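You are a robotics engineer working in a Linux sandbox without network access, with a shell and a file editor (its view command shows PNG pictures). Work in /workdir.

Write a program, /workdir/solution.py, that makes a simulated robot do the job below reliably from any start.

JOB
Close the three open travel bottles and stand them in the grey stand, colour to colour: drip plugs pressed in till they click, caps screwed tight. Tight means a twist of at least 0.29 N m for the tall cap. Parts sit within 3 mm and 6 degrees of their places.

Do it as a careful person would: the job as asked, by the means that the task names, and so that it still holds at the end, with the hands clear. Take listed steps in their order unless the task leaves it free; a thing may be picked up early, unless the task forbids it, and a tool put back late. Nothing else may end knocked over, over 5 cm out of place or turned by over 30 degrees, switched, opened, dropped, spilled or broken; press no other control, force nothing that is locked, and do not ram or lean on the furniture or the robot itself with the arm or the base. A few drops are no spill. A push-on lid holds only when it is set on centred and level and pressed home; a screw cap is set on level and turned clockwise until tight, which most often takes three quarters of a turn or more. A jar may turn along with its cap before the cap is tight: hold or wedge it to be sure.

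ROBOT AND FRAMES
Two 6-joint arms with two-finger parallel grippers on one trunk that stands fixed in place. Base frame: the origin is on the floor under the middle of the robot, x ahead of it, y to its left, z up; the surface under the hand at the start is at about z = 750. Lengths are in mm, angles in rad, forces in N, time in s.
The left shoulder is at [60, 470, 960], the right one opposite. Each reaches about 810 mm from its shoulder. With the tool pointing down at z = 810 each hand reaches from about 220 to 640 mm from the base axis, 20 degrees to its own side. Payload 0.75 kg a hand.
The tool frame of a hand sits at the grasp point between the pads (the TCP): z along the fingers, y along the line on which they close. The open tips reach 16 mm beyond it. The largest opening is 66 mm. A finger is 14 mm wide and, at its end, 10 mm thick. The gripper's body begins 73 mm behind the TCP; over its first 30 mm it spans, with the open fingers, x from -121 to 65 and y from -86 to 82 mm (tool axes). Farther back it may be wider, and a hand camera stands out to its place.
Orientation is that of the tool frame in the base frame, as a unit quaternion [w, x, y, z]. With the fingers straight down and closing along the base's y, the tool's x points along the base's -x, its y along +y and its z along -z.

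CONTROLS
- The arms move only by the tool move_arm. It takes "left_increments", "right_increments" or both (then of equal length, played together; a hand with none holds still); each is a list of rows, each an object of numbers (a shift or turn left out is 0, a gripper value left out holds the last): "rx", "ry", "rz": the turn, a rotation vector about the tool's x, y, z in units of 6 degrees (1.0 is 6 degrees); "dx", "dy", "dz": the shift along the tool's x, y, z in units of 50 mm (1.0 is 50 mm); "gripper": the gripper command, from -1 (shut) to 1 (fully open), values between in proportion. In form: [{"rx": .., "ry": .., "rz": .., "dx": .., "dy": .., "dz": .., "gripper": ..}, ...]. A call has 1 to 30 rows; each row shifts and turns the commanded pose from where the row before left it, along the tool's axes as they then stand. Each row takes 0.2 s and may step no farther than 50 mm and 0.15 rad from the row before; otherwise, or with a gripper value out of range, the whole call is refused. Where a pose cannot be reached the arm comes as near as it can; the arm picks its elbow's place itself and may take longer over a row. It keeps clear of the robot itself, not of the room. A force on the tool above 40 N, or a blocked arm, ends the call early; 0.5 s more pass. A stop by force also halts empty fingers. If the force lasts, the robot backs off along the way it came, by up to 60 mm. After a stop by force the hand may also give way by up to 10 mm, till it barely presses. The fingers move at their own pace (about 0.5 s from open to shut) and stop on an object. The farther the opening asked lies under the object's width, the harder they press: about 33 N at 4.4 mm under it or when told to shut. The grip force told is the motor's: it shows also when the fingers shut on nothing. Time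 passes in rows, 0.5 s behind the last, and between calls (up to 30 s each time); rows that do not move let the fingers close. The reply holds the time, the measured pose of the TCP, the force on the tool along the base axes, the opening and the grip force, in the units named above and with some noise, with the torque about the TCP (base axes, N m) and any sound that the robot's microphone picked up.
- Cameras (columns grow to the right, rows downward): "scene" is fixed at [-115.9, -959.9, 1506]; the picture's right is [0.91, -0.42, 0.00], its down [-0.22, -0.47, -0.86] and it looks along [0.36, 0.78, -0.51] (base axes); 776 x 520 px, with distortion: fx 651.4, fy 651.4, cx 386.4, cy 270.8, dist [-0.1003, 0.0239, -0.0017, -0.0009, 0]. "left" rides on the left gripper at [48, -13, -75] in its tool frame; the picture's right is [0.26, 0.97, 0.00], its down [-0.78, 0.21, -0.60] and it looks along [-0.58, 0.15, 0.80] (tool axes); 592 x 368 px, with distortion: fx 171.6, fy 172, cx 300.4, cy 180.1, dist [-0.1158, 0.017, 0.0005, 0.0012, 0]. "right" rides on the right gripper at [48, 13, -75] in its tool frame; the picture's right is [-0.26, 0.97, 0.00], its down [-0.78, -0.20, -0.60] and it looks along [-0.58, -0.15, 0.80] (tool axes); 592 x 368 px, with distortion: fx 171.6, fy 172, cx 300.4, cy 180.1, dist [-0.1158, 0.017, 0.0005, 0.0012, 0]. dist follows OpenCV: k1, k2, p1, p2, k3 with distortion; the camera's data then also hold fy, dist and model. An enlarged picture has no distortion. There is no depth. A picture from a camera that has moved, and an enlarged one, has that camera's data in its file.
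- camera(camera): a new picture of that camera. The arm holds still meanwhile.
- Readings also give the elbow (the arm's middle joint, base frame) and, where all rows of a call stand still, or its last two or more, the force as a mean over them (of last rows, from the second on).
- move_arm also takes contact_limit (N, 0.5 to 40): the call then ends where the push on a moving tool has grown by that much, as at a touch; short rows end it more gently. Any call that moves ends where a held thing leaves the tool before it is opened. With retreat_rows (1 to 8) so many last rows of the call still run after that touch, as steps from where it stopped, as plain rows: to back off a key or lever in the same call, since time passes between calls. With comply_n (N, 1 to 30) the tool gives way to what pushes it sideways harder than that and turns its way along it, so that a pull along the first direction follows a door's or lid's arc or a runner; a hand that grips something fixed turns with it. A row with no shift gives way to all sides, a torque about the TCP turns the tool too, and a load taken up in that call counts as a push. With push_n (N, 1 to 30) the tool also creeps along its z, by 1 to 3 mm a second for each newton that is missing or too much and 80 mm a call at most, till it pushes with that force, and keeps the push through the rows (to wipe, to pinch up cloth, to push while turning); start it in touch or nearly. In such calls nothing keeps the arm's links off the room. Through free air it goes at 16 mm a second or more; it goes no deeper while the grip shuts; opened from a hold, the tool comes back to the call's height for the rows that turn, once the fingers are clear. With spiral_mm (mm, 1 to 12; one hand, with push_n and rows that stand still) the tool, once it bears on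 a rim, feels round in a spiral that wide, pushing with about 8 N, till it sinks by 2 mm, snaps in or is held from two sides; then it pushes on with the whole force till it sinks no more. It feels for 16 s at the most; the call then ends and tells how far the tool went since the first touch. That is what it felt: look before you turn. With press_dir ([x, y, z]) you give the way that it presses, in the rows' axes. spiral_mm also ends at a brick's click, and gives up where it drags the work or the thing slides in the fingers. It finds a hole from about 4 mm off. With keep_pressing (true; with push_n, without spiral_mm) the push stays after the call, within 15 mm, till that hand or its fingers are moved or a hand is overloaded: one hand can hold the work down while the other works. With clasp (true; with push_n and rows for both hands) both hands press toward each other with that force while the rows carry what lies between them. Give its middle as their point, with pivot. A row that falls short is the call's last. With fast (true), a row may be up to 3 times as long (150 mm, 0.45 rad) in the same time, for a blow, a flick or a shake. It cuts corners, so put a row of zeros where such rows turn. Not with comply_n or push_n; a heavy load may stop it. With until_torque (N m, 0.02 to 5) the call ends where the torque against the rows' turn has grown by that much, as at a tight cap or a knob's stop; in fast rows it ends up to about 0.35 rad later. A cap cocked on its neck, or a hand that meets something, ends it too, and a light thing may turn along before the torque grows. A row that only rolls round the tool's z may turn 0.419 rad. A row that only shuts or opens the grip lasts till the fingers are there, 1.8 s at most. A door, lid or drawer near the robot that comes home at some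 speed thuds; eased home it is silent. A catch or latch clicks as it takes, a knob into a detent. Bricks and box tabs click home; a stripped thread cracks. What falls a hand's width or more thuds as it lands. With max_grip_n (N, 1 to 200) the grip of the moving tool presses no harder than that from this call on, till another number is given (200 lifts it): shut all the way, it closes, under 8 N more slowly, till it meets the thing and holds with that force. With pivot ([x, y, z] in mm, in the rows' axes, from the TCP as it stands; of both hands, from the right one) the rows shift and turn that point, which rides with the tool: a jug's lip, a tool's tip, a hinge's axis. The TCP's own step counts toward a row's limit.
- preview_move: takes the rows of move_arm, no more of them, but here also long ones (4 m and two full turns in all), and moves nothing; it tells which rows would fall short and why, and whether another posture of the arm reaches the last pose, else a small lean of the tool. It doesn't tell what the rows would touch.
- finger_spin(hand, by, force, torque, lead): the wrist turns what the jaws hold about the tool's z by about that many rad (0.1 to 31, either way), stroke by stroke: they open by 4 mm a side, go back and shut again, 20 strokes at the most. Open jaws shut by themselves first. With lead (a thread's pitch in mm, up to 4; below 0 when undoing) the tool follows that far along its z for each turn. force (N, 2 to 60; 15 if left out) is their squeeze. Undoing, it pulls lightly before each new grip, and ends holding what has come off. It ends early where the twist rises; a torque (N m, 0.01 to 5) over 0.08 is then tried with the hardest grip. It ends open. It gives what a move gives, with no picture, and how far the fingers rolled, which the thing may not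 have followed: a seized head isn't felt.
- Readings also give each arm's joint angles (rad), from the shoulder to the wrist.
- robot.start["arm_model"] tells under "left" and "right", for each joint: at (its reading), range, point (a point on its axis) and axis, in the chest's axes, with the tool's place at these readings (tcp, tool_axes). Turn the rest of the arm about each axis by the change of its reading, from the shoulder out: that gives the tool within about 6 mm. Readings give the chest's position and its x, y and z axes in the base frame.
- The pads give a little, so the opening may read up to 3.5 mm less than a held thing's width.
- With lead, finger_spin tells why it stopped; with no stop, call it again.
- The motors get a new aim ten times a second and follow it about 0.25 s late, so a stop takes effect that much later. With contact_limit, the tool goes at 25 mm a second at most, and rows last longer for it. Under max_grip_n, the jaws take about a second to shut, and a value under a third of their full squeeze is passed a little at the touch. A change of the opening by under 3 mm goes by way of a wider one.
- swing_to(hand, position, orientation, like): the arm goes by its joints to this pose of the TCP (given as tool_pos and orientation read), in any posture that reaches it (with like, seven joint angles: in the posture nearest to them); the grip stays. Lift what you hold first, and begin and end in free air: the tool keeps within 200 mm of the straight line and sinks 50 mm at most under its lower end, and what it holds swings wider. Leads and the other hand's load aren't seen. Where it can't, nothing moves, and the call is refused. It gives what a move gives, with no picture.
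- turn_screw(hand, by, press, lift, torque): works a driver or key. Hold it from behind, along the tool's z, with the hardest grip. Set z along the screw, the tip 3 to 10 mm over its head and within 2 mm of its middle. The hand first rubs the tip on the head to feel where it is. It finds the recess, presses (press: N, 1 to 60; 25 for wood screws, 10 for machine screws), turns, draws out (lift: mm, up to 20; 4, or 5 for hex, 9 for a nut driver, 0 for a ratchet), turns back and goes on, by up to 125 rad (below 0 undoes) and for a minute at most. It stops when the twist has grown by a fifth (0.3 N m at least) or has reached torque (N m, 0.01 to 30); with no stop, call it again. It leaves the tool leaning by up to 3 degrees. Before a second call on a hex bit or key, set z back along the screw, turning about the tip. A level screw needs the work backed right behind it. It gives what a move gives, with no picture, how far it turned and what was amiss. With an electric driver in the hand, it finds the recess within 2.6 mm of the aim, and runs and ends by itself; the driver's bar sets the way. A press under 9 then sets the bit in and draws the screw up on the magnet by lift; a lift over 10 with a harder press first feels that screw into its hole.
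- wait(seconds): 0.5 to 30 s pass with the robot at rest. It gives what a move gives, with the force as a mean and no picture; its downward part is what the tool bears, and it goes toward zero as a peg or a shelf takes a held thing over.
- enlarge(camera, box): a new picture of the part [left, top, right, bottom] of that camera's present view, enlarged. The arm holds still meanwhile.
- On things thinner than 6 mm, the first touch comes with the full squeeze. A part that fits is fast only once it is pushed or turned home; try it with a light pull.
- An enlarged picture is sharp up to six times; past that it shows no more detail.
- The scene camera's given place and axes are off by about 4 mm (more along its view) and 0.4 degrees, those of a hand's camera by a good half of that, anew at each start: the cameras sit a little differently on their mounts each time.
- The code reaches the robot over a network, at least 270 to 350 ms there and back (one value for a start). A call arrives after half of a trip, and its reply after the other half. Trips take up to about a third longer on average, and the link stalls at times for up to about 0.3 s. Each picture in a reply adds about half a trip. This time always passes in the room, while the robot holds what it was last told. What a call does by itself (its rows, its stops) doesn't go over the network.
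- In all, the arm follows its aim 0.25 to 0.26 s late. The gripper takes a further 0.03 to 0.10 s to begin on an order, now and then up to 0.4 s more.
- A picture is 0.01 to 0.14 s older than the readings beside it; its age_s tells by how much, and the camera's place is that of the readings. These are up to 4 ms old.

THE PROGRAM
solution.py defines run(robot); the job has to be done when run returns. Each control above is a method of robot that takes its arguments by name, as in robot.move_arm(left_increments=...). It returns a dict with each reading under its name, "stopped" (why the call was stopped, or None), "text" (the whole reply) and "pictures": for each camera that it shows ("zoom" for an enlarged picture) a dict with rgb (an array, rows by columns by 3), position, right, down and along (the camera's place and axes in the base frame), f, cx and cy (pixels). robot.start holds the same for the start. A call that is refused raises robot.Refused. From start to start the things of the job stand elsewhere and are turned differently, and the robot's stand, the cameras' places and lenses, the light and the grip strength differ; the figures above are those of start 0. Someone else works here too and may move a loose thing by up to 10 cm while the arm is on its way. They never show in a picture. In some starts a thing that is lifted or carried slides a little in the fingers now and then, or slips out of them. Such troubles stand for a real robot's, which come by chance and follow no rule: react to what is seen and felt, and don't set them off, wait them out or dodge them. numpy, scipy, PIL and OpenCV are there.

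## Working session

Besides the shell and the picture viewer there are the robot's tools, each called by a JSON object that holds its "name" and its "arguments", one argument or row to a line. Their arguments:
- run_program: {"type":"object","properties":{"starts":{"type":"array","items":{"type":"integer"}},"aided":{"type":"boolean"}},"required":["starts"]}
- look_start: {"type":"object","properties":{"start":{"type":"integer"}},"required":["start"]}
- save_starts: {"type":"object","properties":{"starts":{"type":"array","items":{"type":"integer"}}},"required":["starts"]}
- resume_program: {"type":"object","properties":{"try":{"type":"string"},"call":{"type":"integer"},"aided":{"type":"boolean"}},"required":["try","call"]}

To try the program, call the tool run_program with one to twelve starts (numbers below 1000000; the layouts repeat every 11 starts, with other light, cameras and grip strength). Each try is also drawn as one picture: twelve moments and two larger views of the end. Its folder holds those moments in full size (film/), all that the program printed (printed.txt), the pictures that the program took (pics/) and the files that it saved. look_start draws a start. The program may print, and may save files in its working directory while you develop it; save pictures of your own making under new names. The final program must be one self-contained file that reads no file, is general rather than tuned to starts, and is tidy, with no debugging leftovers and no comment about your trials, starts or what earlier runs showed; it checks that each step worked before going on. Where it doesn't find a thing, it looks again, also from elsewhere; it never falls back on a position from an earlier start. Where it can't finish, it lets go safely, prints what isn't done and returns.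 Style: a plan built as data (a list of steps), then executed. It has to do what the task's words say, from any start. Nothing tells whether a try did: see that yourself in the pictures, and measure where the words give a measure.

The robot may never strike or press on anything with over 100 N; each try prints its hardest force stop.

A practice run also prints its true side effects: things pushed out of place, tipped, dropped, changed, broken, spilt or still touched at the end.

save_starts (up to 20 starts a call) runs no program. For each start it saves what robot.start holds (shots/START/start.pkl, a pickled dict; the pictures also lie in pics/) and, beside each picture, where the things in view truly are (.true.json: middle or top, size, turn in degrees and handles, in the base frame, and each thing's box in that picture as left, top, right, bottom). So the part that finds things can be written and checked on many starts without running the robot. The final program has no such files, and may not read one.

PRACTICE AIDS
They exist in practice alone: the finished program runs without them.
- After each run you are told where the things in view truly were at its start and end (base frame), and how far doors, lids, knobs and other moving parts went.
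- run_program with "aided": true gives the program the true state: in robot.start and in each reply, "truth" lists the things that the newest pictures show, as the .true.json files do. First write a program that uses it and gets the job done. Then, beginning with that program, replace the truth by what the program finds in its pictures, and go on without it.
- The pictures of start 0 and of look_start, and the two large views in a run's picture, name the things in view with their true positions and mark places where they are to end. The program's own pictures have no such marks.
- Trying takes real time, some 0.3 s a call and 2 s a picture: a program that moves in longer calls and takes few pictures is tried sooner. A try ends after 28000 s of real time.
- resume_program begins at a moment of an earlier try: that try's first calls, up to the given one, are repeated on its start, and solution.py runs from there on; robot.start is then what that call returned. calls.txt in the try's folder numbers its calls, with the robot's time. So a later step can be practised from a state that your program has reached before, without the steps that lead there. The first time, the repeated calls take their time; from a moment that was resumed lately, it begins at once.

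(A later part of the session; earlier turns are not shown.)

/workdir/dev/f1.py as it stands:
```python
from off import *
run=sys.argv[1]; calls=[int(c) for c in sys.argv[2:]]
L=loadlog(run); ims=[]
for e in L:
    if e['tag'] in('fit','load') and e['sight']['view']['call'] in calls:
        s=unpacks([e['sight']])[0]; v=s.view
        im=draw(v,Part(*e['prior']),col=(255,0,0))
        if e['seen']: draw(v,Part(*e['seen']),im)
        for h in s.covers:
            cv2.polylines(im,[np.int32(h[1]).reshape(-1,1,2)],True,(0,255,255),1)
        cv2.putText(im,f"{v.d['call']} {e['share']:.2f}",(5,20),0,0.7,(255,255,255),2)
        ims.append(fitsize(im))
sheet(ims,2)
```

```bash
cd /workdir/dev; python3 f1.py 017_start50 330 322 324; cd ../runs;  grep -v "  rec " 017_start50/debug.txt | awk -F'[][ ]' '$2>=312 && $2<=331' | cut -c1-200; grep -H "load.*bottle" 01[57]_*/debug.txt | cut -c1-190 | awk '$5+0<0.85 || /dtilt [3-9]|dtilt [0-9][0-9]/' ; grep -H -A8 "STEP move the" 01[57]*/debug.txt | grep "PLAN"
```

```text
[312 510]   fit l 0.96 d [ 0.4 -0.2 -2.5] the blue cap at [398.  144.5 854.9] tilt 0.7 az 50 | err [-1.1  3.3 -1.1] tilt 0 yaw 115
[312 510] STEP move the blue bottle to its own hole
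[315 510] PLAN toward_seat the blue bottle left g0 lean 0 hd -45 c 0.0+0.0 to [397.4 201.2 762. ] g0 sweep 0 []
[317 517]      swing r ok 44 d 0.73 [ 519.2 -168.5  921.1] 
[318 521]   go  close_in
[319 524]       go l n8 z 889.1 e [-0.1  0.5 -1.4] [ 0.2 -0.   0.2] F [-3.9  3.7  0.3]
[320 525]      swing l ok 299 d 0.01 [399.6 142.5 889.3] 
[322 526]   fit l 0.67 d [ 0.8 -0.5  0.1] the blue bottle at [398.8 144.  808.1] tilt 0.5 az -13 | err [-0.3  2.8  0.1] tilt 0 yaw 17
[323 529]       go l n7 z 839.7 e [-0.1 -0.1  0.3] [-0.4 -0.  -0.1] F [ 0.2 -0.1  1.4]
[324 529]   fit l 0.79 d [-0.5 -0.4  0.2] the blue bottle at [398.4 143.6 808.3] tilt 0.5 az -11 | err [-0.8  2.5  0.3] tilt 0 yaw 17
[325 531]       go l n2 z 832.5 e [ 0.2 -0.4 -0. ] [-0.2  0.  -0. ] F [-0.2 -0.7  1.6]
[326 532]       go l n2 z 826.0 e [-0.2 -0.4 -0.7] [-0.2  0.   0. ] F [ 0.3 -0.7  1. ]
[327 534]     shut l 34.0 32.8
[330 539]   load 0.62/7 dfoot [-13.7  -0.2  -1. ] dtilt 16.9 w 32.9 the blue bottle at [398.4 200.7 850.7] tilt 16.8 az 135 | err [ 0.   3.5 16.7] tilt 2 yaw 19
[331 539]   seat [399.  204.5 762. ] stand [398.6 144.5] 89.6
[331 539]   go  line_up
015_start23/debug.txt:[122 230]   load 1.00/1 dfoot [-1.1  0.4 -0.1] dtilt 0.3 w 33.9 the green bottle at [ 384.6 -139.4  850. ] tilt 0.2 az -12 | err [-0.6 -0.4 -0. ] tilt 0 yaw -15
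015_start23/debug.txt:[312 529]   load 0.89/1 dfoot [0.2 0.6 0.5] dtilt 0.4 w 34.2 the green bottle at [ 386.2 -197.4  852.5] tilt 0.4 az -100 | err [ 0.2 -0.6  0.5] tilt 1 yaw -15
015_start23/debug.txt:[325 546]   load 0.86/1 dfoot [ 0.1  0.2 -0.1] dtilt 0.2 w 34.0 the green bottle at [ 387.  -197.6  853.5] tilt 0.4 az -86 | err [-2.1  1.1  0.5] tilt 1 yaw -16
015_start23/debug.txt:[368 610]   load 1.00/1 dfoot [-0.1  0.9 -0. ] dtilt 0.8 w 34.0 the pink bottle at [ 387.8 -140.   852. ] tilt 0.4 az -31 | err [-1.1  1.7  1. ] tilt 1 yaw -19
015_start23/debug.txt:[563 915]   load 0.96/1 dfoot [-0.4  0.1  0.1] dtilt 0.1 w 33.5 the blue bottle at [383.9 -78.1 848.7] tilt 0.5 az -20 | err [-1.9  2.6 -0.3] tilt 0 yaw 159
015_start24/debug.txt:[141 254]   load 1.00/1 dfoot [-0.6 -0.   0.6] dtilt 0.3 w 34.0 the green bottle at [ 399.8 -125.1  851.5] tilt 0.4 az -65 | err [-0.4 -0.2  0.5] tilt 1 yaw 141
015_start24/debug.txt:[317 535]   load 1.00/1 dfoot [-0.9 -0.1 -0.2] dtilt 0.7 w 33.2 the pink bottle at [398.4 -65.5 849.6] tilt 0.4 az 102 | err [-0.   0.3  1.6] tilt 0 yaw -161
015_start24/debug.txt:[551 903]   load 1.00/1 dfoot [-0.2  0.9  0. ] dtilt 0.9 w 34.2 the blue bottle at [399.9  -6.1 848.6] tilt 0.6 az -131 | err [-0.2  1.3  0.6] tilt 1 yaw 88
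015_start25/debug.txt:[117 226]   load 0.98/1 dfoot [-0.6 -0.2  0.5] dtilt 0.1 w 33.9 the green bottle at [ 397.6 -121.4  850. ] tilt 0.3 az -25 | err [-0.4  0.2  0. ] tilt 1 yaw 6
015_start25/debug.txt:[349 640]   load 0.92/5 dfoot [ 7.9  0.1 14.2] dtilt 1.0 w 33.5 the pink bottle at [396.1 -58.6 833.5] tilt 0.7 az 96 | err [-0.1  0.6  1.5] tilt 0 yaw -110
015_start25/debug.txt:[588 1055]   load 0.96/1 dfoot [-0.1 -0.2  0.1] dtilt 0.7 w 33.4 the blue bottle at [393.2  -2.1 849.8] tilt 1.0 az 117 | err [ 0.6 -0.4 -0.2] tilt 1 yaw 12
015_start26/debug.txt:[145 277]   load 0.96/1 dfoot [-1.1 -0.   1.5] dtilt 0.5 w 33.6 the green bottle at [ 442.3 -112.3  849.6] tilt 0.6 az 85 | err [-0.6 -1.4  0.6] tilt 1 yaw -20
015_start26/debug.txt:[1810 2857]   load 0.89/1 dfoot [-1.7  0.1  0.6] dtilt 0.3 w 33.4 the blue bottle at [438.1 -53.1 849.2] tilt 0.7 az -74 | err [0.6 1.4 0.2] tilt 1 yaw -162
015_start26/debug.txt:[1833 2889]   load 0.98/1 dfoot [ 1.2  0.2 -0.2] dtilt 1.5 w 33.4 the blue bottle at [440.4 -50.8 848. ] tilt 2.2 az -58 | err [-3.  -3.9 -1. ] tilt 2 yaw -162
015_start28/debug.txt:[116 209]   load 1.00/1 dfoot [-1.4 -0.   0.6] dtilt 0.6 w 33.7 the blue bottle at [392.6 143.5 847.1] tilt 0.3 az 92 | err [-1.2 -3.6  1.1] tilt 0 yaw 24
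015_start28/debug.txt:[139 240]   load 1.00/1 dfoot [-0.1 -0.  -0. ] dtilt 0.2 w 33.7 the blue bottle at [392.4 145.5 851.3] tilt 0.5 az 152 | err [-0.7  1.6  1.3] tilt 1 yaw 25
015_start28/debug.txt:[354 567]   load 0.87/1 dfoot [0.6 0.4 0.4] dtilt 0.6 w 34.3 the blue bottle at [396.5 201.8 850.8] tilt 0.8 az -61 | err [ 0.2  3.  -0.2] tilt 1 yaw 33
015_start28/debug.txt:[377 598]   load 0.85/1 dfoot [-0.2  0.1  0.3] dtilt 0.1 w 34.3 the blue bottle at [392.4 199.9 848.8] tilt 0.7 az -57 | err [-1.8 -1.3 -0.2] tilt 1 yaw 32
015_start28/debug.txt:[412 649]   load 1.00/1 dfoot [-0.1 -0.   0.1] dtilt 0.2 w 33.8 the pink bottle at [393.3 144.6 848.8] tilt 0.4 az 27 | err [-1.6 -1.7  0.8] tilt 0 yaw -172
015_start28/debug.txt:[625 979]   load 1.00/1 dfoot [0.1 0.4 0.2] dtilt 0.3 w 33.8 the green bottle at [393.2  85.9 848.9] tilt 0.3 az -48 | err [-1.2 -1.2  0.9] tilt 0 yaw 69
015_start29/debug.txt:[119 220]   load 0.98/1 dfoot [ 0.2 -0.1  0.4] dtilt 0.2 w 33.9 the green bottle at [ 446.9 -115.3  850.1] tilt 1.0 az 66 | err [-0.4 -0.3  0.1] tilt 1 yaw 88
015_start29/debug.txt:[371 600]   load 0.81/1 dfoot [-0.6  0.2 -0.2] dtilt 1.5 w 34.2 the pink bottle at [445.  -53.4 847.4] tilt 1.3 az 137 | err [ 0.1 -0.6  0.4] tilt 1 yaw -34
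015_start29/debug.txt:[584 930]   load 0.96/1 dfoot [ 0.  -0.1  0.4] dtilt 0.2 w 33.9 the blue bottle at [448.6   4.3 847.7] tilt 0.1 az -103 | err [-1.5  0.4  0.7] tilt 0 yaw -158
015_start31/debug.txt:[152 252]   load 1.00/1 dfoot [-0.7  0.2  0.3] dtilt 0.4 w 33.3 the blue bottle at [387.1 108.2 846.9] tilt 0.6 az -115 | err [ 0.2 -0.2 -0.1] tilt 1 yaw -147
015_start31/debug.txt:[359 562]   load 1.00/1 dfoot [ 0.7 -0.1 -0.5] dtilt 0.1 w 34.1 the pink bottle at [388.1  45.2 848.3] tilt 0.2 az 15 | err [-0.1  0.8  0.3] tilt 0 yaw -114
015_start31/debug.txt:[603 957]   load 1.00/1 dfoot [-0.1 -0.3  6.4] dtilt 1.2 w 33.1 the green bottle at [391.2 -14.  843.2] tilt 1.1 az 109 | err [-0.7 -0.4  0.2] tilt 1 yaw 90
015_start32/debug.txt:[146 272]   load 1.00/1 dfoot [0.9 0.2 0.2] dtilt 0.4 w 33.5 the blue bottle at [395.3 147.4 849.7] tilt 0.5 az 35 | err [ 0.8  0.2 -0.3] tilt 0 yaw -148
015_start32/debug.txt:[170 305]   load 0.98/1 dfoot [ 0.2 -0.1 -0. ] dtilt 0.3 w 33.5 the blue bottle at [397.5 148.  847.9] tilt 0.6 az 10 | err [-0.2 -0.3 -0.1] tilt 1 yaw -148
015_start32/debug.txt:[183 322]   load 0.96/1 dfoot [ 0.1 -0.1 -0.1] dtilt 0.2 w 33.4 the blue bottle at [399.8 147.3 850.7] tilt 0.5 az 50 | err [-0.3 -0.9 -0.3] tilt 0 yaw -148
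015_start32/debug.txt:[196 339]   load 0.96/1 dfoot [ 0.6  0.  -0.8] dtilt 0.7 w 33.4 the blue bottle at [399.1 146.6 852.6] tilt 0.9 az 48 | err [-0.4 -0.8 -0.4] tilt 0 yaw -149
015_start32/debug.txt:[217 368]   load 0.94/1 dfoot [-0.1 -0.1  0.8] dtilt 0.2 w 33.4 the blue bottle at [400.3 147.  851.3] tilt 1.2 az 41 | err [-0.5 -0.6 -0.7] tilt 0 yaw -149
015_start32/debug.txt:[438 738]   load 0.93/1 dfoot [0.8 0.2 0.7] dtilt 0.8 w 33.1 the blue bottle at [402.  205.8 850.2] tilt 0.5 az -35 | err [-0.5 -1.9  0.2] tilt 1 yaw -134
015_start32/debug.txt:[481 799]   load 1.00/1 dfoot [ 0.1 -0.4 -0.3] dtilt 0.4 w 33.8 the pink bottle at [397.4 145.4 851.8] tilt 0.4 az 62 | err [-1.5 -2.2  0.8] tilt 1 yaw 98
015_start32/debug.txt:[673 1095]   load 1.00/1 dfoot [ 0.3 -0.4 -0.1] dtilt 0.5 w 33.6 the green bottle at [396.6  87.9 843.4] tilt 1.2 az 38 | err [-2.3 -2.6  0.4] tilt 1 yaw -141
015_start36/debug.txt:[124 225]   load 0.96/1 dfoot [-0.5  0.5  0.2] dtilt 0.4 w 33.8 the green bottle at [ 397.5 -126.8  848.8] tilt 0.4 az -92 | err [-0.1 -0.   0.8] tilt 1 yaw 6
015_start36/debug.txt:[354 602]   load 1.00/1 dfoot [-0.3 -0.4 -0.3] dtilt 0.5 w 34.0 the pink bottle at [398.4 -64.7 849. ] tilt 0.3 az 36 | err [-0.4  0.1  1. ] tilt 1 yaw -117
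015_start36/debug.txt:[605 1041]   load 0.94/1 dfoot [-0.6  0.2  0.5] dtilt 0.3 w 33.5 the blue bottle at [400.6  -6.7 852. ] tilt 0.4 az 138 | err [0.7 0.9 0. ] tilt 0 yaw 8
015_start40/debug.txt:[137 238]   load 1.00/1 dfoot [-0.6  0.7  0.1] dtilt 0.3 w 34.0 the green bottle at [ 445.4 -131.8  848.6] tilt 1.1 az 7 | err [ 0.4 -0.   0.6] tilt 1 yaw 42
015_start40/debug.txt:[350 556]   load 0.94/1 dfoot [-1.1 -0.3  0.4] dtilt 1.0 w 33.9 the pink bottle at [446.  -68.1 849.7] tilt 0.8 az 112 | err [-0.2 -0.1 -0.3] tilt 0 yaw -33
015_start40/debug.txt:[558 878]   load 1.00/1 dfoot [-0.1  0.4 -0.1] dtilt 0.0 w 33.5 the blue bottle at [445.  -11.2 846.4] tilt 0.6 az 67 | err [ 1.  -0.   0.4] tilt 0 yaw -158
015_start42/debug.txt:[125 222]   load 0.90/1 dfoot [-0.8 -0.  -0.7] dtilt 0.5 w 33.3 the blue bottle at [388.8  97.1 852.9] tilt 0.5 az 146 | err [-0.3  0.4  0.9] tilt 1 yaw -147
015_start42/debug.txt:[330 528]   load 1.00/1 dfoot [-0.3 -0.5 -0.1] dtilt 0.4 w 33.8 the pink bottle at [390.6  36.1 850.1] tilt 0.6 az 60 | err [-0.1  0.8  0.1] tilt 1 yaw -114
015_start42/debug.txt:[579 929]   load 0.96/1 dfoot [-0.6 -0.2  0.7] dtilt 0.3 w 33.6 the green bottle at [390.1 -16.1 845.3] tilt 0.5 az -58 | err [-0.5 -0.3  0.3] tilt 1 yaw 86
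015_start43/debug.txt:[118 207]   load 0.91/1 dfoot [-1.  -0.1  1.7] dtilt 0.1 w 33.4 the blue bottle at [397.6 133.1 849.9] tilt 0.4 az -56 | err [ 0.5  0.4 -0.1] tilt 1 yaw -147
015_start43/debug.txt:[344 570]   load 0.96/1 dfoot [1.  0.2 0.5] dtilt 0.6 w 33.2 the blue bottle at [399.3 190.8 851.1] tilt 0.3 az -79 | err [0.3 0.1 0.1] tilt 1 yaw -134
015_start43/debug.txt:[386 628]   load 1.00/1 dfoot [ 0.1  0.4 -0.5] dtilt 0.7 w 33.8 the pink bottle at [401.  129.2 852.7] tilt 0.9 az -164 | err [-1.5 -0.6  0.7] tilt 1 yaw 98
015_start43/debug.txt:[595 937]   load 0.96/1 dfoot [-1.6 -0.2 -0.8] dtilt 0.6 w 33.8 the green bottle at [397.1  72.7 847.4] tilt 0.6 az -33 | err [-1.2 -1.1  1.4] tilt 0 yaw -141
017_start26/debug.txt:[165 355]   load 1.00/1 dfoot [-1.   0.4  1.6] dtilt 0.6 w 33.8 the green bottle at [ 441.  -112.1  848. ] tilt 0.9 az -32 | err [ 0.1 -2.2 -0. ] tilt 0 yaw -21
017_start26/debug.txt:[1185 1640]   load 1.00/1 dfoot [ 0.1 -0.3  0.4] dtilt 0.7 w 33.4 the pink bottle at [ 438.4 -109.4  848.3] tilt 0.9 az -61 | err [1.8 0.8 1.3] tilt 1 yaw 63
017_start26/debug.txt:[1198 1657]   load 1.00/1 dfoot [ 0.4 -0.1 -0.1] dtilt 0.6 w 33.4 the pink bottle at [ 439.7 -115.4  848.5] tilt 1.1 az -23 | err [-0.7  1.3  0.5] tilt 1 yaw 63
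017_start26/debug.txt:[1409 1998]   load 0.89/1 dfoot [-1.1 -0.1  0.1] dtilt 0.7 w 33.4 the blue bottle at [441.7 -51.9 848. ] tilt 0.2 az 16 | err [-2.8  0.5  0. ] tilt 0 yaw -162
017_start26/debug.txt:[1432 2031]   load 0.98/1 dfoot [ 0.8 -0.  -0.6] dtilt 0.9 w 33.4 the blue bottle at [443.2 -53.3 853. ] tilt 0.3 az -79 | err [-0.5  0.7  0. ] tilt 1 yaw -163
017_start42/debug.txt:[139 241]   load 0.77/7 dfoot [ 0.2 -0.4  0.1] dtilt 0.3 w 33.5 the blue bottle at [388.8 100.  847.4] tilt 0.7 az -66 | err [0.7 0.2 0.4] tilt 1 yaw -148
017_start42/debug.txt:[340 540]   load 1.00/1 dfoot [-0.  -0.5 -0.4] dtilt 0.3 w 34.0 the pink bottle at [392.2  37.  847.2] tilt 0.5 az 55 | err [-0.5  0.4  0.2] tilt 0 yaw -128
017_start42/debug.txt:[585 936]   load 0.96/1 dfoot [ 0.2  0.1 -0.3] dtilt 0.4 w 33.4 the green bottle at [392.  -17.5 846.1] tilt 0.3 az -71 | err [-0.1  1.4  0.1] tilt 1 yaw 87
017_start44/debug.txt:[134 243]   load 1.00/1 dfoot [-0.8  0.2  0.6] dtilt 0.1 w 34.1 the green bottle at [348.8 -62.2 847.7] tilt 0.2 az -116 | err [ 0.6  0.8 -0.3] tilt 1 yaw 123
017_start44/debug.txt:[158 276]   load 1.00/1 dfoot [0.3 0.  0.2] dtilt 0.3 w 34.1 the green bottle at [348.  -63.3 846.9] tilt 0.5 az -54 | err [ 0.8 -0.4 -0.1] tilt 0 yaw 123
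017_start44/debug.txt:[171 293]   load 0.98/1 dfoot [ 0.2 -0.1 -0.2] dtilt 0.1 w 34.1 the green bottle at [348.4 -63.8 853.2] tilt 0.5 az -29 | err [-0.1  0.7  0.2] tilt 0 yaw 123
017_start44/debug.txt:[194 326]   load 0.98/1 dfoot [ 0.  -0.1 -0.1] dtilt 0.1 w 34.1 the green bottle at [348.6 -64.9 854.7] tilt 0.2 az 7 | err [ 0.2  0.7 -0.3] tilt 0 yaw 122
017_start44/debug.txt:[207 343]   load 0.96/1 dfoot [ 0.4 -0.1 -0.1] dtilt 0.4 w 34.1 the green bottle at [348.7 -64.5 851.4] tilt 0.7 az -49 | err [-0.1  1.4  0.4] tilt 0 yaw 123
017_start44/debug.txt:[416 673]   load 1.00/1 dfoot [0.  0.2 0. ] dtilt 0.3 w 33.5 the pink bottle at [348.6  -1.  847.2] tilt 0.5 az -110 | err [-0.2  1.1  0.2] tilt 1 yaw 96
017_start44/debug.txt:[628 1007]   load 0.98/1 dfoot [-1.3 -0.1  0.4] dtilt 0.2 w 33.9 the blue bottle at [352.3  55.6 847.5] tilt 0.4 az -73 | err [-0.2  2.1 -0.5] tilt 1 yaw -57
017_start45/debug.txt:[120 228]   load 1.00/1 dfoot [-2.  -0.8  0.2] dtilt 0.5 w 33.8 the green bottle at [ 394.2 -110.6  848.2] tilt 0.6 az 109 | err [-0.2  0.3  0.2] tilt 1 yaw -14
017_start45/debug.txt:[333 564]   load 0.93/1 dfoot [ 0.  -0.3 -0. ] dtilt 0.2 w 34.2 the green bottle at [ 394.5 -171.6  852.2] tilt 0.3 az 60 | err [-0.   0.1  0.2] tilt 1 yaw -15
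017_start45/debug.txt:[351 589]   load 0.93/1 dfoot [-0.1  0.   0.2] dtilt 0.0 w 34.2 the green bottle at [ 394.2 -170.8  853. ] tilt 0.2 az 3 | err [-0.  -0.6  0. ] tilt 1 yaw -15
017_start45/debug.txt:[374 621]   load 0.93/1 dfoot [-0.   0.   0.2] dtilt 0.0 w 34.2 the green bottle at [ 394.1 -170.7  850.9] tilt 0.1 az -13 | err [-0.  -0.3 -0.1] tilt 1 yaw -15
017_start45/debug.txt:[408 672]   load 0.98/1 dfoot [ 0.2 -0.9 -0.2] dtilt 0.8 w 34.1 the pink bottle at [ 392.8 -109.2  848.2] tilt 0.6 az 155 | err [-0.7 -0.   0.2] tilt 1 yaw -19
017_start45/debug.txt:[613 1010]   load 1.00/1 dfoot [ 0.4 -0.3  0.5] dtilt 0.3 w 33.9 the blue bottle at [391.1 -51.8 846.8] tilt 0.6 az -30 | err [-0.4  0.1 -0.2] tilt 0 yaw 159
017_start46/debug.txt:[150 264]   load 1.00/1 dfoot [-0.8 -0.   0.4] dtilt 0.3 w 33.9 the green bottle at [ 397.4 -121.   848. ] tilt 0.1 az 166 | err [ 0.4 -0.2  0. ] tilt 0 yaw 141
017_start46/debug.txt:[358 595]   load 0.98/1 dfoot [-0.9 -0.4 -0.2] dtilt 0.6 w 33.2 the pink bottle at [395.6 -63.1 849. ] tilt 0.2 az 141 | err [-0.4  0.7  1. ] tilt 0 yaw -161
017_start46/debug.txt:[600 973]   load 0.94/1 dfoot [-0.1  0.1 -0.2] dtilt 0.3 w 34.0 the blue bottle at [395.6  -2.9 849. ] tilt 0.6 az -69 | err [-0.6  1.4  0. ] tilt 1 yaw 88
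017_start47/debug.txt:[123 231]   load 1.00/1 dfoot [-0.4 -0.   0.2] dtilt 0.3 w 33.8 the green bottle at [ 393.5 -108.4  845.2] tilt 0.9 az -89 | err [0.5 0.8 0.2] tilt 1 yaw 6
017_start47/debug.txt:[344 611]   load 1.00/1 dfoot [-0.5 -0.6  0.6] dtilt 0.1 w 33.9 the pink bottle at [392.9 -47.7 847.9] tilt 0.3 az -149 | err [ 0.7 -0.  -0.1] tilt 0 yaw -117
017_start47/debug.txt:[579 1020]   load 0.94/1 dfoot [-1.6 -0.5 -0. ] dtilt 0.4 w 33.6 the blue bottle at [394.8  12.1 849.8] tilt 0.3 az 106 | err [0.6 0.5 0.8] tilt 0 yaw 8
017_start48/debug.txt:[147 276]   load 0.98/1 dfoot [-0.8 -0.2  0.4] dtilt 0.2 w 34.0 the green bottle at [ 457.2 -112.4  850.1] tilt 0.0 az 76 | err [-1.3 -0.1  0.1] tilt 0 yaw -20
017_start48/debug.txt:[387 660]   load 0.93/1 dfoot [ 0.2 -0.4 -0.5] dtilt 0.3 w 34.1 the green bottle at [ 456.7 -170.9  853.6] tilt 0.6 az 36 | err [2.3 0.5 1.6] tilt 0 yaw -17
017_start48/debug.txt:[419 708]   load 0.98/2 dfoot [ 2.1 -0.8  2.6] dtilt 2.3 w 33.0 the pink bottle at [ 458.8 -114.8  846. ] tilt 2.3 az -28 | err [-0.9  0.8  1. ] tilt 3 yaw 60
017_start48/debug.txt:[642 1062]   load 1.00/1 dfoot [-1.1  0.2  0.8] dtilt 0.3 w 33.4 the blue bottle at [459.9 -52.  847.2] tilt 0.0 az -2 | err [-3.2  2.7 -0.8] tilt 0 yaw -162
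017_start49/debug.txt:[134 236]   load 1.00/1 dfoot [-0.1 -0.4 -0.2] dtilt 0.5 w 33.6 the blue bottle at [389.2 163.4 850.3] tilt 0.3 az 59 | err [ 0.3 -0.   0.3] tilt 0 yaw -151
017_start49/debug.txt:[201 339]   load 0.98/1 dfoot [-1.3 -0.   0.3] dtilt 0.5 w 33.4 the pink bottle at [531.9 355.7 839.6] tilt 0.5 az 157 | err [-0.1 -0.5  0.6] tilt 1 yaw 58
017_start49/debug.txt:[394 658]   load 1.00/1 dfoot [-0.4 -0.2 -0. ] dtilt 0.2 w 33.5 the pink bottle at [385.4 102.7 852.6] tilt 0.3 az -8 | err [-0.5  0.3  0.6] tilt 0 yaw -2
017_start49/debug.txt:[598 963]   load 1.00/1 dfoot [-0.   0.2  0. ] dtilt 0.3 w 34.3 the green bottle at [383.5  45.4 851.2] tilt 0.3 az -164 | err [-0.6 -0.9  0.2] tilt 1 yaw 166
017_start50/debug.txt:[116 215]   load 0.98/1 dfoot [-0.5 -0.1  0.2] dtilt 0.2 w 33.7 the blue bottle at [397.4 145.1 849.4] tilt 0.3 az -151 | err [-1.7 -3.1  1.4] tilt 1 yaw 24
017_start50/debug.txt:[330 539]   load 0.62/7 dfoot [-13.7  -0.2  -1. ] dtilt 16.9 w 32.9 the blue bottle at [398.4 200.7 850.7] tilt 16.8 az 135 | err [ 0.   3.5 16.7] tilt 2 yaw 19
017_start50/debug.txt:[1080 1398]   load 1.00/1 dfoot [-0.2  0.1 -0. ] dtilt 0.3 w 33.4 the pink bottle at [397.8 144.8 848.6] tilt 0.4 az -160 | err [-1.8 -0.6  0.6] tilt 1 yaw -148
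017_start50/debug.txt:[1093 1415]   load 1.00/1 dfoot [-0.  0.  0.] dtilt 0.0 w 33.4 the pink bottle at [399.2 144.2 852.8] tilt 0.5 az -168 | err [-0.6 -1.  -0.2] tilt 1 yaw -148
017_start50/debug.txt:[1293 1728]   load 1.00/1 dfoot [ 0.   0.5 -0.1] dtilt 0.7 w 34.0 the green bottle at [397.9  85.4 849.7] tilt 0.7 az -154 | err [-0.6 -0.7  0.7] tilt 1 yaw 70
017_start51/debug.txt:[161 260]   load 1.00/1 dfoot [-1.1  0.2  0. ] dtilt 0.9 w 33.9 the green bottle at [ 445.4 -124.5  846.9] tilt 0.2 az -29 | err [-0.7 -0.2 -0.1] tilt 1 yaw 84
017_start51/debug.txt:[353 549]   load 0.94/1 dfoot [-0.7  0.1  0.1] dtilt 0.3 w 33.9 the pink bottle at [446.5 -62.4 850.5] tilt 0.1 az -159 | err [ 0.4 -0.2 -1.5] tilt 0 yaw -34
017_start51/debug.txt:[582 899]   load 1.00/1 dfoot [-0.7  0.2  0.2] dtilt 0.3 w 33.9 the blue bottle at [447.1  -2.4 847.4] tilt 0.3 az 46 | err [ 2.1 -1.6  0.4] tilt 0 yaw -144
017_start51/debug.txt:[595 916]   load 1.00/1 dfoot [ 1.9  0.3 -0.7] dtilt 1.9 w 33.6 the blue bottle at [449.3  -3.4 849.1] tilt 2.2 az 65 | err [-1.4  1.5  0.1] tilt 2 yaw -145
017_start52/debug.txt:[136 237]   load 1.00/1 dfoot [-0.1 -0.1  0.2] dtilt 0.3 w 33.1 the green bottle at [405.  -68.4 850.2] tilt 0.1 az 159 | err [ 0.3 -0.2  0.2] tilt 0 yaw -104
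017_start52/debug.txt:[326 536]   load 0.96/1 dfoot [-0.1 -0.  -0.2] dtilt 0.0 w 34.1 the pink bottle at [405.7  -8.9 849.2] tilt 0.1 az 155 | err [0.8 0.6 0.2] tilt 1 yaw -59
017_start52/debug.txt:[526 845]   load 1.00/1 dfoot [ 0.2 -0.6  0. ] dtilt 0.6 w 33.6 the blue bottle at [406.6  54.6 849.3] tilt 0.7 az 29 | err [-2.4 -2.2  0.3] tilt 1 yaw 172
017_start54/debug.txt:[109 219]   load 0.71/7 dfoot [ 1.  -0.1  1.5] dtilt 2.1 w 33.6 the blue bottle at [394.3 137.1 845.2] tilt 2.4 az 37 | err [ 1.7  0.5 -0.8] tilt 0 yaw -148
017_start54/debug.txt:[347 634]   load 0.92/1 dfoot [ 0.6 -0.1  0.9] dtilt 0.6 w 33.3 the blue bottle at [395.8 196.1 850. ] tilt 0.4 az -27 | err [ 0.  -0.1 -0. ] tilt 1 yaw -136
017_start54/debug.txt:[379 680]   load 1.00/1 dfoot [-0.2 -0.5 -0.1] dtilt 0.2 w 33.8 the pink bottle at [395.  137.2 850.3] tilt 0.4 az -78 | err [-1.3 -1.   0.3] tilt 0 yaw 98
017_start54/debug.txt:[581 1001]   load 0.96/1 dfoot [-1.4 -0.1 -0.4] dtilt 0.4 w 34.0 the green bottle at [393.4  78.  849. ] tilt 0.7 az -30 | err [-2.  -1.2  1. ] tilt 1 yaw -141
015_start23/debug.txt-[297 496] PLAN toward_seat the green bottle right g0 lean 0 hd 45 c 0.0+0.0 to [ 386.1 -197.8  762. ] g0 sweep 0 []
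015_start26/debug.txt-[1241 1925] PLAN toward_seat the green bottle right g0 lean 0 hd -157 c 0.0+0.0 to [ 439.4 -174.5  762. ] g0 sweep 0 []
015_start28/debug.txt-[339 538] PLAN toward_seat the blue bottle left g0 lean 0 hd -45 c 0.0+0.0 to [393.4 200.8 762. ] g0 sweep 0 []
015_start32/debug.txt-[422 706] PLAN toward_seat the blue bottle left g0 lean 0 hd -45 c 0.0+0.0 to [399.5 206.7 762. ] g0 sweep 0 []
015_start43/debug.txt-[328 539] PLAN toward_seat the blue bottle left g0 lean 0 hd -45 c 0.0+0.0 to [399.  191.8 762. ] g0 sweep 0 []
017_start26/debug.txt-[424 777] PLAN toward_seat the green bottle right g0 lean 0 hd 45 c 0.0+0.0 to [ 439.5 -174.2  762. ] g0 sweep 0 []
017_start45/debug.txt-[318 531] PLAN toward_seat the green bottle right g0 lean 0 hd 45 c 0.0+0.0 to [ 393.5 -171.6  762. ] g0 sweep 0 []
017_start50/debug.txt-[315 510] PLAN toward_seat the blue bottle left g0 lean 0 hd -45 c 0.0+0.0 to [397.4 201.2 762. ] g0 sweep 0 []
017_start54/debug.txt-[331 600] PLAN toward_seat the blue bottle left g0 lean 0 hd -45 c 0.0+0.0 to [394.8 196.1 762. ] g0 sweep 0 []
```

View /workdir/pics/a.png

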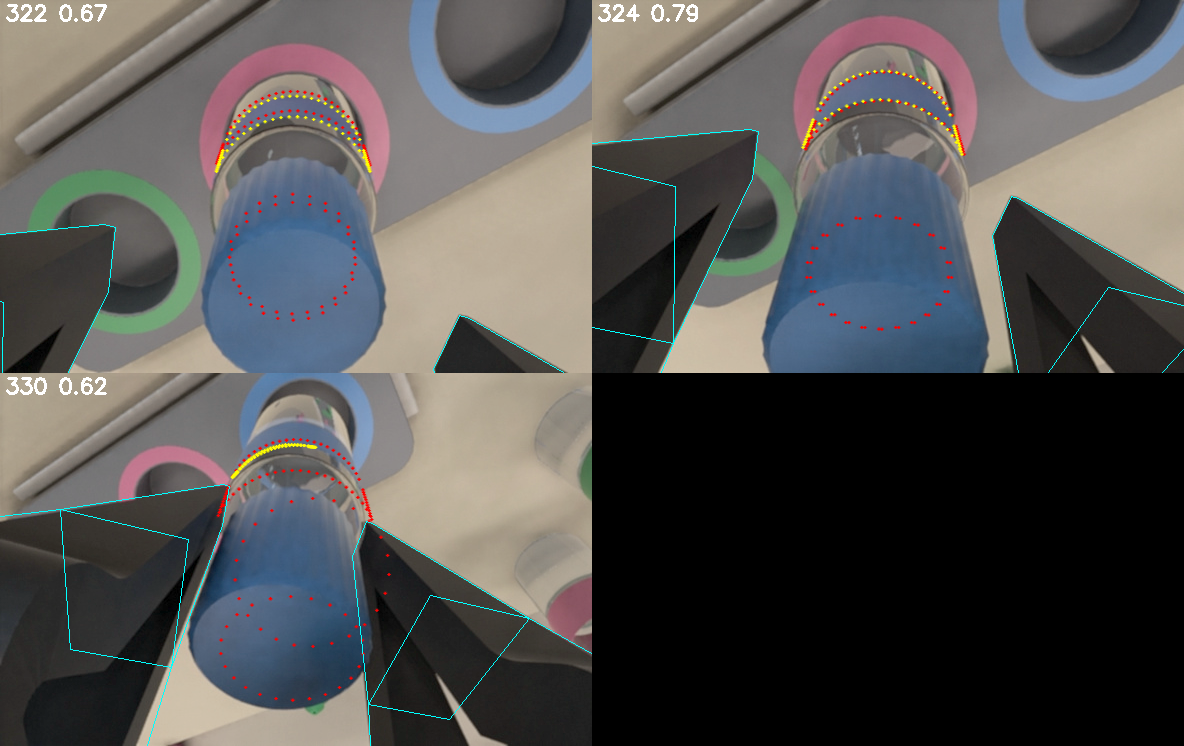

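```bash
cd /workdir/runs; f(){ grep -v " go \|  rec " 017_start$1/debug.txt | awk -F'[][ ]' -v a=$2 -v b=$3 '$2>=a && $2<=b' | cut -c1-220; }; echo 26; grep -n "PRINT" 017_start26/debug.txt | head -3 | cut -c1-60; f 26 0 150 | grep "cap"; f 26 225 350 | grep -v swing; for s in 46 48; do echo == $s; grep -v " go \|  rec " 017_start$s/debug.txt | grep -B7 -A4 "PRINT Setback" | cut -c1-230; done
```

```text
26
90:[189 393] PRINT Setback while trying to press the green d
133:[240 476] PRINT Setback while trying to set the green ca
138:[248 496] PRINT Setback while trying to set the green ca
[65 152] STEP find the bottles, plugs and caps
[125 233]   fit l 0.44 NONE the green cap at [317.7  13.7 768.6] tilt 109.4 az 16 | err [-1.   1.8  4.6] tilt 90 yaw 82
[128 245]   fit r 0.49 NONE the green cap at [317.7  13.7 768.6] tilt 109.4 az 16 | err [-1.   1.8  4.6] tilt 90 yaw 82
[131 256]   fit l 0.45 NONE the green cap at [317.7  13.7 768.6] tilt 109.4 az 16 | err [-1.   1.8  4.6] tilt 90 yaw 82
[135 269]   fit r 0.56 d [-1.2 -3.5  0.5] the green cap at [316.5  10.2 769. ] tilt 105.4 az -1 | err [-2.2 -1.6  5. ] tilt 90 yaw 82
[139 282]   fit l 0.48 NONE the green cap at [317.7  13.7 768.6] tilt 109.4 az 16 | err [-1.   1.8  4.6] tilt 90 yaw 82
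[142 293]   fit r 0.51 d [-0.3 -3.6 -0.1] the green cap at [317.4  10.1 768.5] tilt 106.1 az 1 | err [-1.3 -1.8  4.5] tilt 90 yaw 82
[145 304]   fit l 0.30 NONE the green cap at [317.7  13.7 768.6] tilt 109.4 az 16 | err [-1.   1.8  4.6] tilt 90 yaw 82
[147 312]   fit l 0.58 d [ 0.2 -5.2 -0.4] the green cap at [317.8   8.6 768.1] tilt 107.6 az 8 | err [-0.8 -3.3  4.1] tilt 90 yaw 82
[150 324]   fit r 0.64 d [ 0.7 -4.6 -0.6] the green cap at [318.4   9.1 768. ] tilt 107.9 az 8 | err [-0.3 -2.8  4. ] tilt 90 yaw 82
[150 324]    found the blue cap at [357.4 114.5 768.6] tilt 10.0 az -136 | err [2.9 1.6 2.6] tilt 0 yaw -76
[150 324]    found the pink cap at [ 318.  -110.3  764.4] tilt 90.0 az -170 | err [0.2 0.8 0.4] tilt 90 yaw -80
[150 324]    found the green cap at [318.4   9.1 768. ] tilt 72.1 az -172 | err [-0.3 -2.8  4. ] tilt 90 yaw 82
[227 458]    >> snap 
[228 459]    sink -> rise -0.3 F [ 2.8  1.7 13.2] off [1.7 1.1]
[228 459]    press -> rise -0.3 F [ 2.8  1.7 13.2] off 
[232 464]   fit r 1.00 d [-2.1 -1.3  1.6] the green plug at [ 440.6 -113.7  858.8] tilt 0.3 az -134 | err [1.  0.6 0.8] tilt 0 yaw 92
[232 464] STEP set the green cap on its bottle
[235 464] PLAN toward_seat the green cap right g45f lean 27 hd 8 c 0.2+0.3 to [ 441.  -113.4  843. ] g45 sweep 0 []
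[240 476]   fit r 0.62 d [-2.8  1.8  0.8] the green cap at [315.6  10.9 768.8] tilt 77.1 az 176 | err [-2.2 -0.   4.8] tilt 90 yaw 82
[240 476] PRINT Setback while trying to set the green cap on its bottle: the green cap has its opening at the other end
[246 486] PLAN toward_seat the green cap right g75f lean 32 hd 147 c 0.6+0.4 to [ 441.  -113.4  843. ] g75 sweep 0 []
[248 496]   fit r 0.63 d [ 3.7  1.2 -2.4] the green cap at [319.3  12.1 765. ] tilt 99.2 az -5 | err [1.5 1.1 1. ] tilt 90 yaw 82
[248 496] PRINT Setback while trying to set the green cap on its bottle: the green cap has its opening at the other end
[254 506] PLAN toward_seat the green cap left g45f lean 36 hd -5 c 0.4+0.6 to [ 441.  -113.4  843. ] g45 sweep 0 []
[257 516]   fit l 0.79 d [-3.3 -2.2 -0.8] the green cap at [316.1   9.9 766.1] tilt 85.4 az 172 | err [-1.7 -1.1  2.1] tilt 90 yaw 82
[260 521]   fit l 0.73 d [-0.5 -0.  -0.4] the green cap at [315.5   9.8 765.8] tilt 86.6 az 172 | err [-2.3 -1.1  1.8] tilt 90 yaw 82
[263 526]     shut l 27.3 32.4
[269 543]   load 0.86/1 dfoot [-1.7  0.3  1.1] dtilt 1.4 w 27.3 the green cap at [ 467.  -127.2  899. ] tilt 1.5 az -55 | err [ 0.4  0.1 -0. ] tilt 2 yaw 154
[270 543]   fit l 1.00 d [-1.  -1.1  0.1] the green plug at [ 440.  -114.5  857.6] tilt 0.1 az 171 | err [ 0.4 -0.3 -0.4] tilt 0 yaw 92
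[270 543]   seat [ 440.  -114.5  843. ] stand [ 439.6 -114.2] 89.9
[285 567]    line_up -> rise 13.1 F [-3.2  4.   2.9] off [-1.5  1.5]
[287 570]    sink -> rise 13.0 F [-1.   0.7  4.2] off [ 1.1 -1.3]
[292 576]   load 0.83/1 dfoot [-0.   0.   0.2] dtilt 0.1 w 27.3 the green cap at [ 467.  -128.8  900.3] tilt 1.4 az -31 | err [0.4 0.5 0.3] tilt 2 yaw 153
[293 576]   fit l 1.00 d [-1.1  0.1  0.1] the green plug at [ 439.9 -113.3  857.6] tilt 0.0 az 107 | err [ 0.3 -0.1 -0.4] tilt 0 yaw 91
[293 576]   seat [ 439.9 -113.3  843. ] stand [ 439.6 -114.2] 89.9
[308 599]    line_up -> rise 13.0 F [-1.3  2.5  1. ] off [-0.6  0.3]
[313 606]    sink -> rise 0.9 F [-3.7  5.7  8.2] off [-0.  -1.1]
[317 610]   fit l 0.83 d [ 0.2 -0.1 -0.3] the green cap at [ 439.8 -114.3  859.9] tilt 0.6 az 147 | err [ 0.2 -0.1 -0.1] tilt 0 yaw 152
[317 610] STEP screw the green cap tight
[320 610] SEARCH [('bottle', 'blue')]
[331 629]    found the blue bottle at [431.3 161.2 796. ] tilt 0.0 az 0 | err [0.3 0.5 0. ] tilt 0 yaw -116
[331 629] PLAN screwing the green bottle left g74 lean 74 hd -60 c 0.2+0.3 to [ 439.8 -114.3  843.5] g10 sweep 60 []
[338 650]   fit l 1.00 d [-2.6 -3.7  0.1] the green bottle at [ 438.4 -117.2  808.1] tilt 0.3 az 26 | err [-1.2 -2.9  0.1] tilt 0 yaw -21
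[340 653]   fit l 0.97 d [0.1 0.8 0.3] the green bottle at [ 438.5 -116.3  808.4] tilt 0.2 az 64 | err [-1.1 -2.1  0.4] tilt 0 yaw -21
[343 658]     shut l 33.4 32.9
[346 665]   fit r 0.95 d [2.6 1.3 1. ] the green cap at [ 442.4 -113.   861. ] tilt 0.4 az -19 | err [1.8 1.2 1. ] tilt 0 yaw 152
[348 667]   fit r 0.96 d [-0.2 -0.2 -0.3] the green cap at [ 442.2 -113.2  860.6] tilt 0.4 az -26 | err [1.6 1.  0.6] tilt 0 yaw 152
== 46
[380 626]    sink -> rise 0.8 F [-2.4  3.7  7.9] off [ 0.4 -1. ]
[384 631]   fit l 1.00 d [-0.4 -0.  -0.4] the pink bottle at [397.7 -65.3 808.4] tilt 0.3 az 6 | err [-1.1  1.1  0.4] tilt 0 yaw -161
[384 631] STEP press the pink drip plug in till it clicks
[387 631] PLAN toward_seat the pink plug right g0 lean 0 hd 30 c 0.0+0.7 to [397.7 -65.3 846. ] g0 sweep 0 []
[391 647]   fit r 1.00 d [-1.2  1.8  0. ] the pink plug at [ 497.8 -184.2  767.5] tilt 0.1 az 41 | err [-1.   0.3  0.5] tilt 0 yaw 104
[393 649]   fit r 0.99 d [ 0.  -0.1 -0. ] the pink plug at [ 497.8 -184.2  767.5] tilt 0.2 az -167 | err [-1.   0.3  0.5] tilt 0 yaw 104
[396 654]     shut r 20.7 33.2
[396 654] PRINT Setback while trying to press the pink drip plug in till it clicks: the fingers did not close on the pink plug
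[405 666] PLAN toward_seat the pink plug right g15 lean 15 hd 45 c 0.0+0.7 to [397.7 -65.3 846. ] g15 sweep 0 []
[407 675]   fit r 1.00 d [-0.2 -0.1 -0.2] the pink plug at [ 497.6 -184.3  767.3] tilt 0.5 az -140 | err [-1.2  0.2  0.3] tilt 0 yaw 108
[409 677]   fit r 0.96 d [ 0.4  0.1 -0.1] the pink plug at [ 498.  -184.2  767.1] tilt 0.4 az -136 | err [-0.8  0.3  0.1] tilt 0 yaw 108
[412 682]     shut r 11.9 33.1
== 48
[196 356]    line_up -> rise 10.6 F [0.9 0.6 1.6] off [-0.3 -0.5]
[199 360]    sink -> rise 1.5 F [0.7 0.4 4.9] off [2.4 2. ]
[200 361]    >> snap 
[200 361]    press -> rise 0.3 F [-0.5 -0.6 10.5] off 
[204 365]   fit r 1.00 d [-3.5 -3.7  1.6] the green plug at [ 458.  -112.6  859.3] tilt 0.3 az -23 | err [ 0.5 -1.2  1.3] tilt 0 yaw 88
[204 365] STEP set the green cap on its bottle
[207 365] PLAN toward_seat the green cap right g45f lean 45 hd -8 c 0.4+0.4 to [ 459.4 -111.4  843. ] g45 sweep 0 []
[207 365] PRINT Setback while trying to set the green cap on its bottle: the right arm has no clear way
[211 380]      swing r ok 248 d 0.00 [ 361.3 -471.8 1031.6] 
[214 380] PLAN toward_seat the green cap right g60f lean 30 hd -8 c 0.3+0.5 to [ 459.4 -111.4  843. ] g60 sweep 0 []
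[217 390]   fit r 0.97 d [ 1.6  1.1 -0.3] the green cap at [337.1  12.8 764.3] tilt 89.4 az 172 | err [ 2.7 -0.8  0.3] tilt 90 yaw 82
[220 394]   fit r 0.90 d [-0.2  0.2  0.2] the green cap at [337.   13.  764.5] tilt 89.5 az 172 | err [ 2.5 -0.7  0.5] tilt 90 yaw 82
```

```bash
cd /workdir/dev; python3 f1.py 017_start26 125 128 240 248 257 260; grep "  rec " ../runs/017_start26/debug.txt | head -14 | cut -c1-200
```

```text
[75 166]   rec [431.4 159.  804. ] 0.97 n=3 the blue bottle at [431.4 161.6 796.4] tilt 0.3 az 69 | err [-0.1 -0.5  0.4] tilt 0 yaw -116
[77 166]   rec [353.5 110.9 765. ] 0.57 n=2 the blue cap at [357.4 114.5 765. ] tilt 10.0 az -136 | err [ 2.9  1.6 -1. ] tilt 0 yaw -76
[80 166]   rec [ 516.2 -398.8  765. ] 0.89 n=3 the blue plug at [ 520.1 -399.3  760.9] tilt 1.9 az 111 | err [ 0.9 -1.5 -0.1] tilt 0 yaw -110
[83 166]   rec [431.4 195.  765. ] 0.29 n=3 the blue plug at [437.2 196.8 761.6] tilt 115.9 az 20 | err [-180.2  189.7    0.6] tilt 0 yaw 39
[85 166]   rec [ 332.8 -120.1  804. ] 0.23 n=2 the pink bottle at [ 316.  -119.3  794.2] tilt 0.6 az 35 | err [-320.9  -27.2   -1.8] tilt 0 yaw 123
[88 166]   rec [614.6   3.3 765. ] 0.74 n=3 the pink plug at [619.5   7.6 758.2] tilt 0.8 az -160 | err [ 1.9  0.3 -2.8] tilt 0 yaw 39
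[90 166]   rec [ 332.8 -120.1  765. ] 0.30 n=2 the pink plug at [ 330.2 -121.4  759.5] tilt 104.1 az -76 | err [-221.6   74.7   -7.5] tilt 0 yaw 75
[93 166]   rec [587.5 123.3 804. ] 0.98 n=3 the green bottle at [589.5 127.3 794.2] tilt 0.3 az 67 | err [ 1.1  1.1 -1.8] tilt 0 yaw -35
[95 166]   rec [323.6  11.9 765. ] 0.52 n=2 the green cap at [321.   11.4 760.9] tilt 87.7 az -8 | err [ 2.4 -0.5 -3.1] tilt 90 yaw 82
[98 166]   rec [ 551.9 -197.8  765. ] 0.66 n=3 the green plug at [ 554.2 -196.3  764.1] tilt 1.9 az 138 | err [ 2.2 -0.5 -2.9] tilt 0 yaw 75
[101 166]   rec [599.4 156.3 765. ] 0.13 n=3 the green plug at [596.9 152.3 760.7] tilt 116.4 az -146 | err [-20.5 145.   -0.3] tilt 0 yaw 39
[109 206]   rec [ 320.8 -126.1  804. ] 0.17 n=3 the pink bottle at [ 323.  -135.2  793.6] tilt 0.3 az 33 | err [-313.8  -43.1   -2.4] tilt 0 yaw 123
[112 206]   rec [ 317.8 -111.1  765. ] 0.87 n=3 the pink cap at [ 318.  -110.3  763.1] tilt 90.0 az 10 | err [ 0.2  0.8 -0.9] tilt 90 yaw -80
[114 206]   rec [317.6  11.9 765. ] 0.84 n=2 the green cap at [317.7  13.7 763.9] tilt 109.4 az 16 | err [-1.   1.8 -0.1] tilt 90 yaw 82
```

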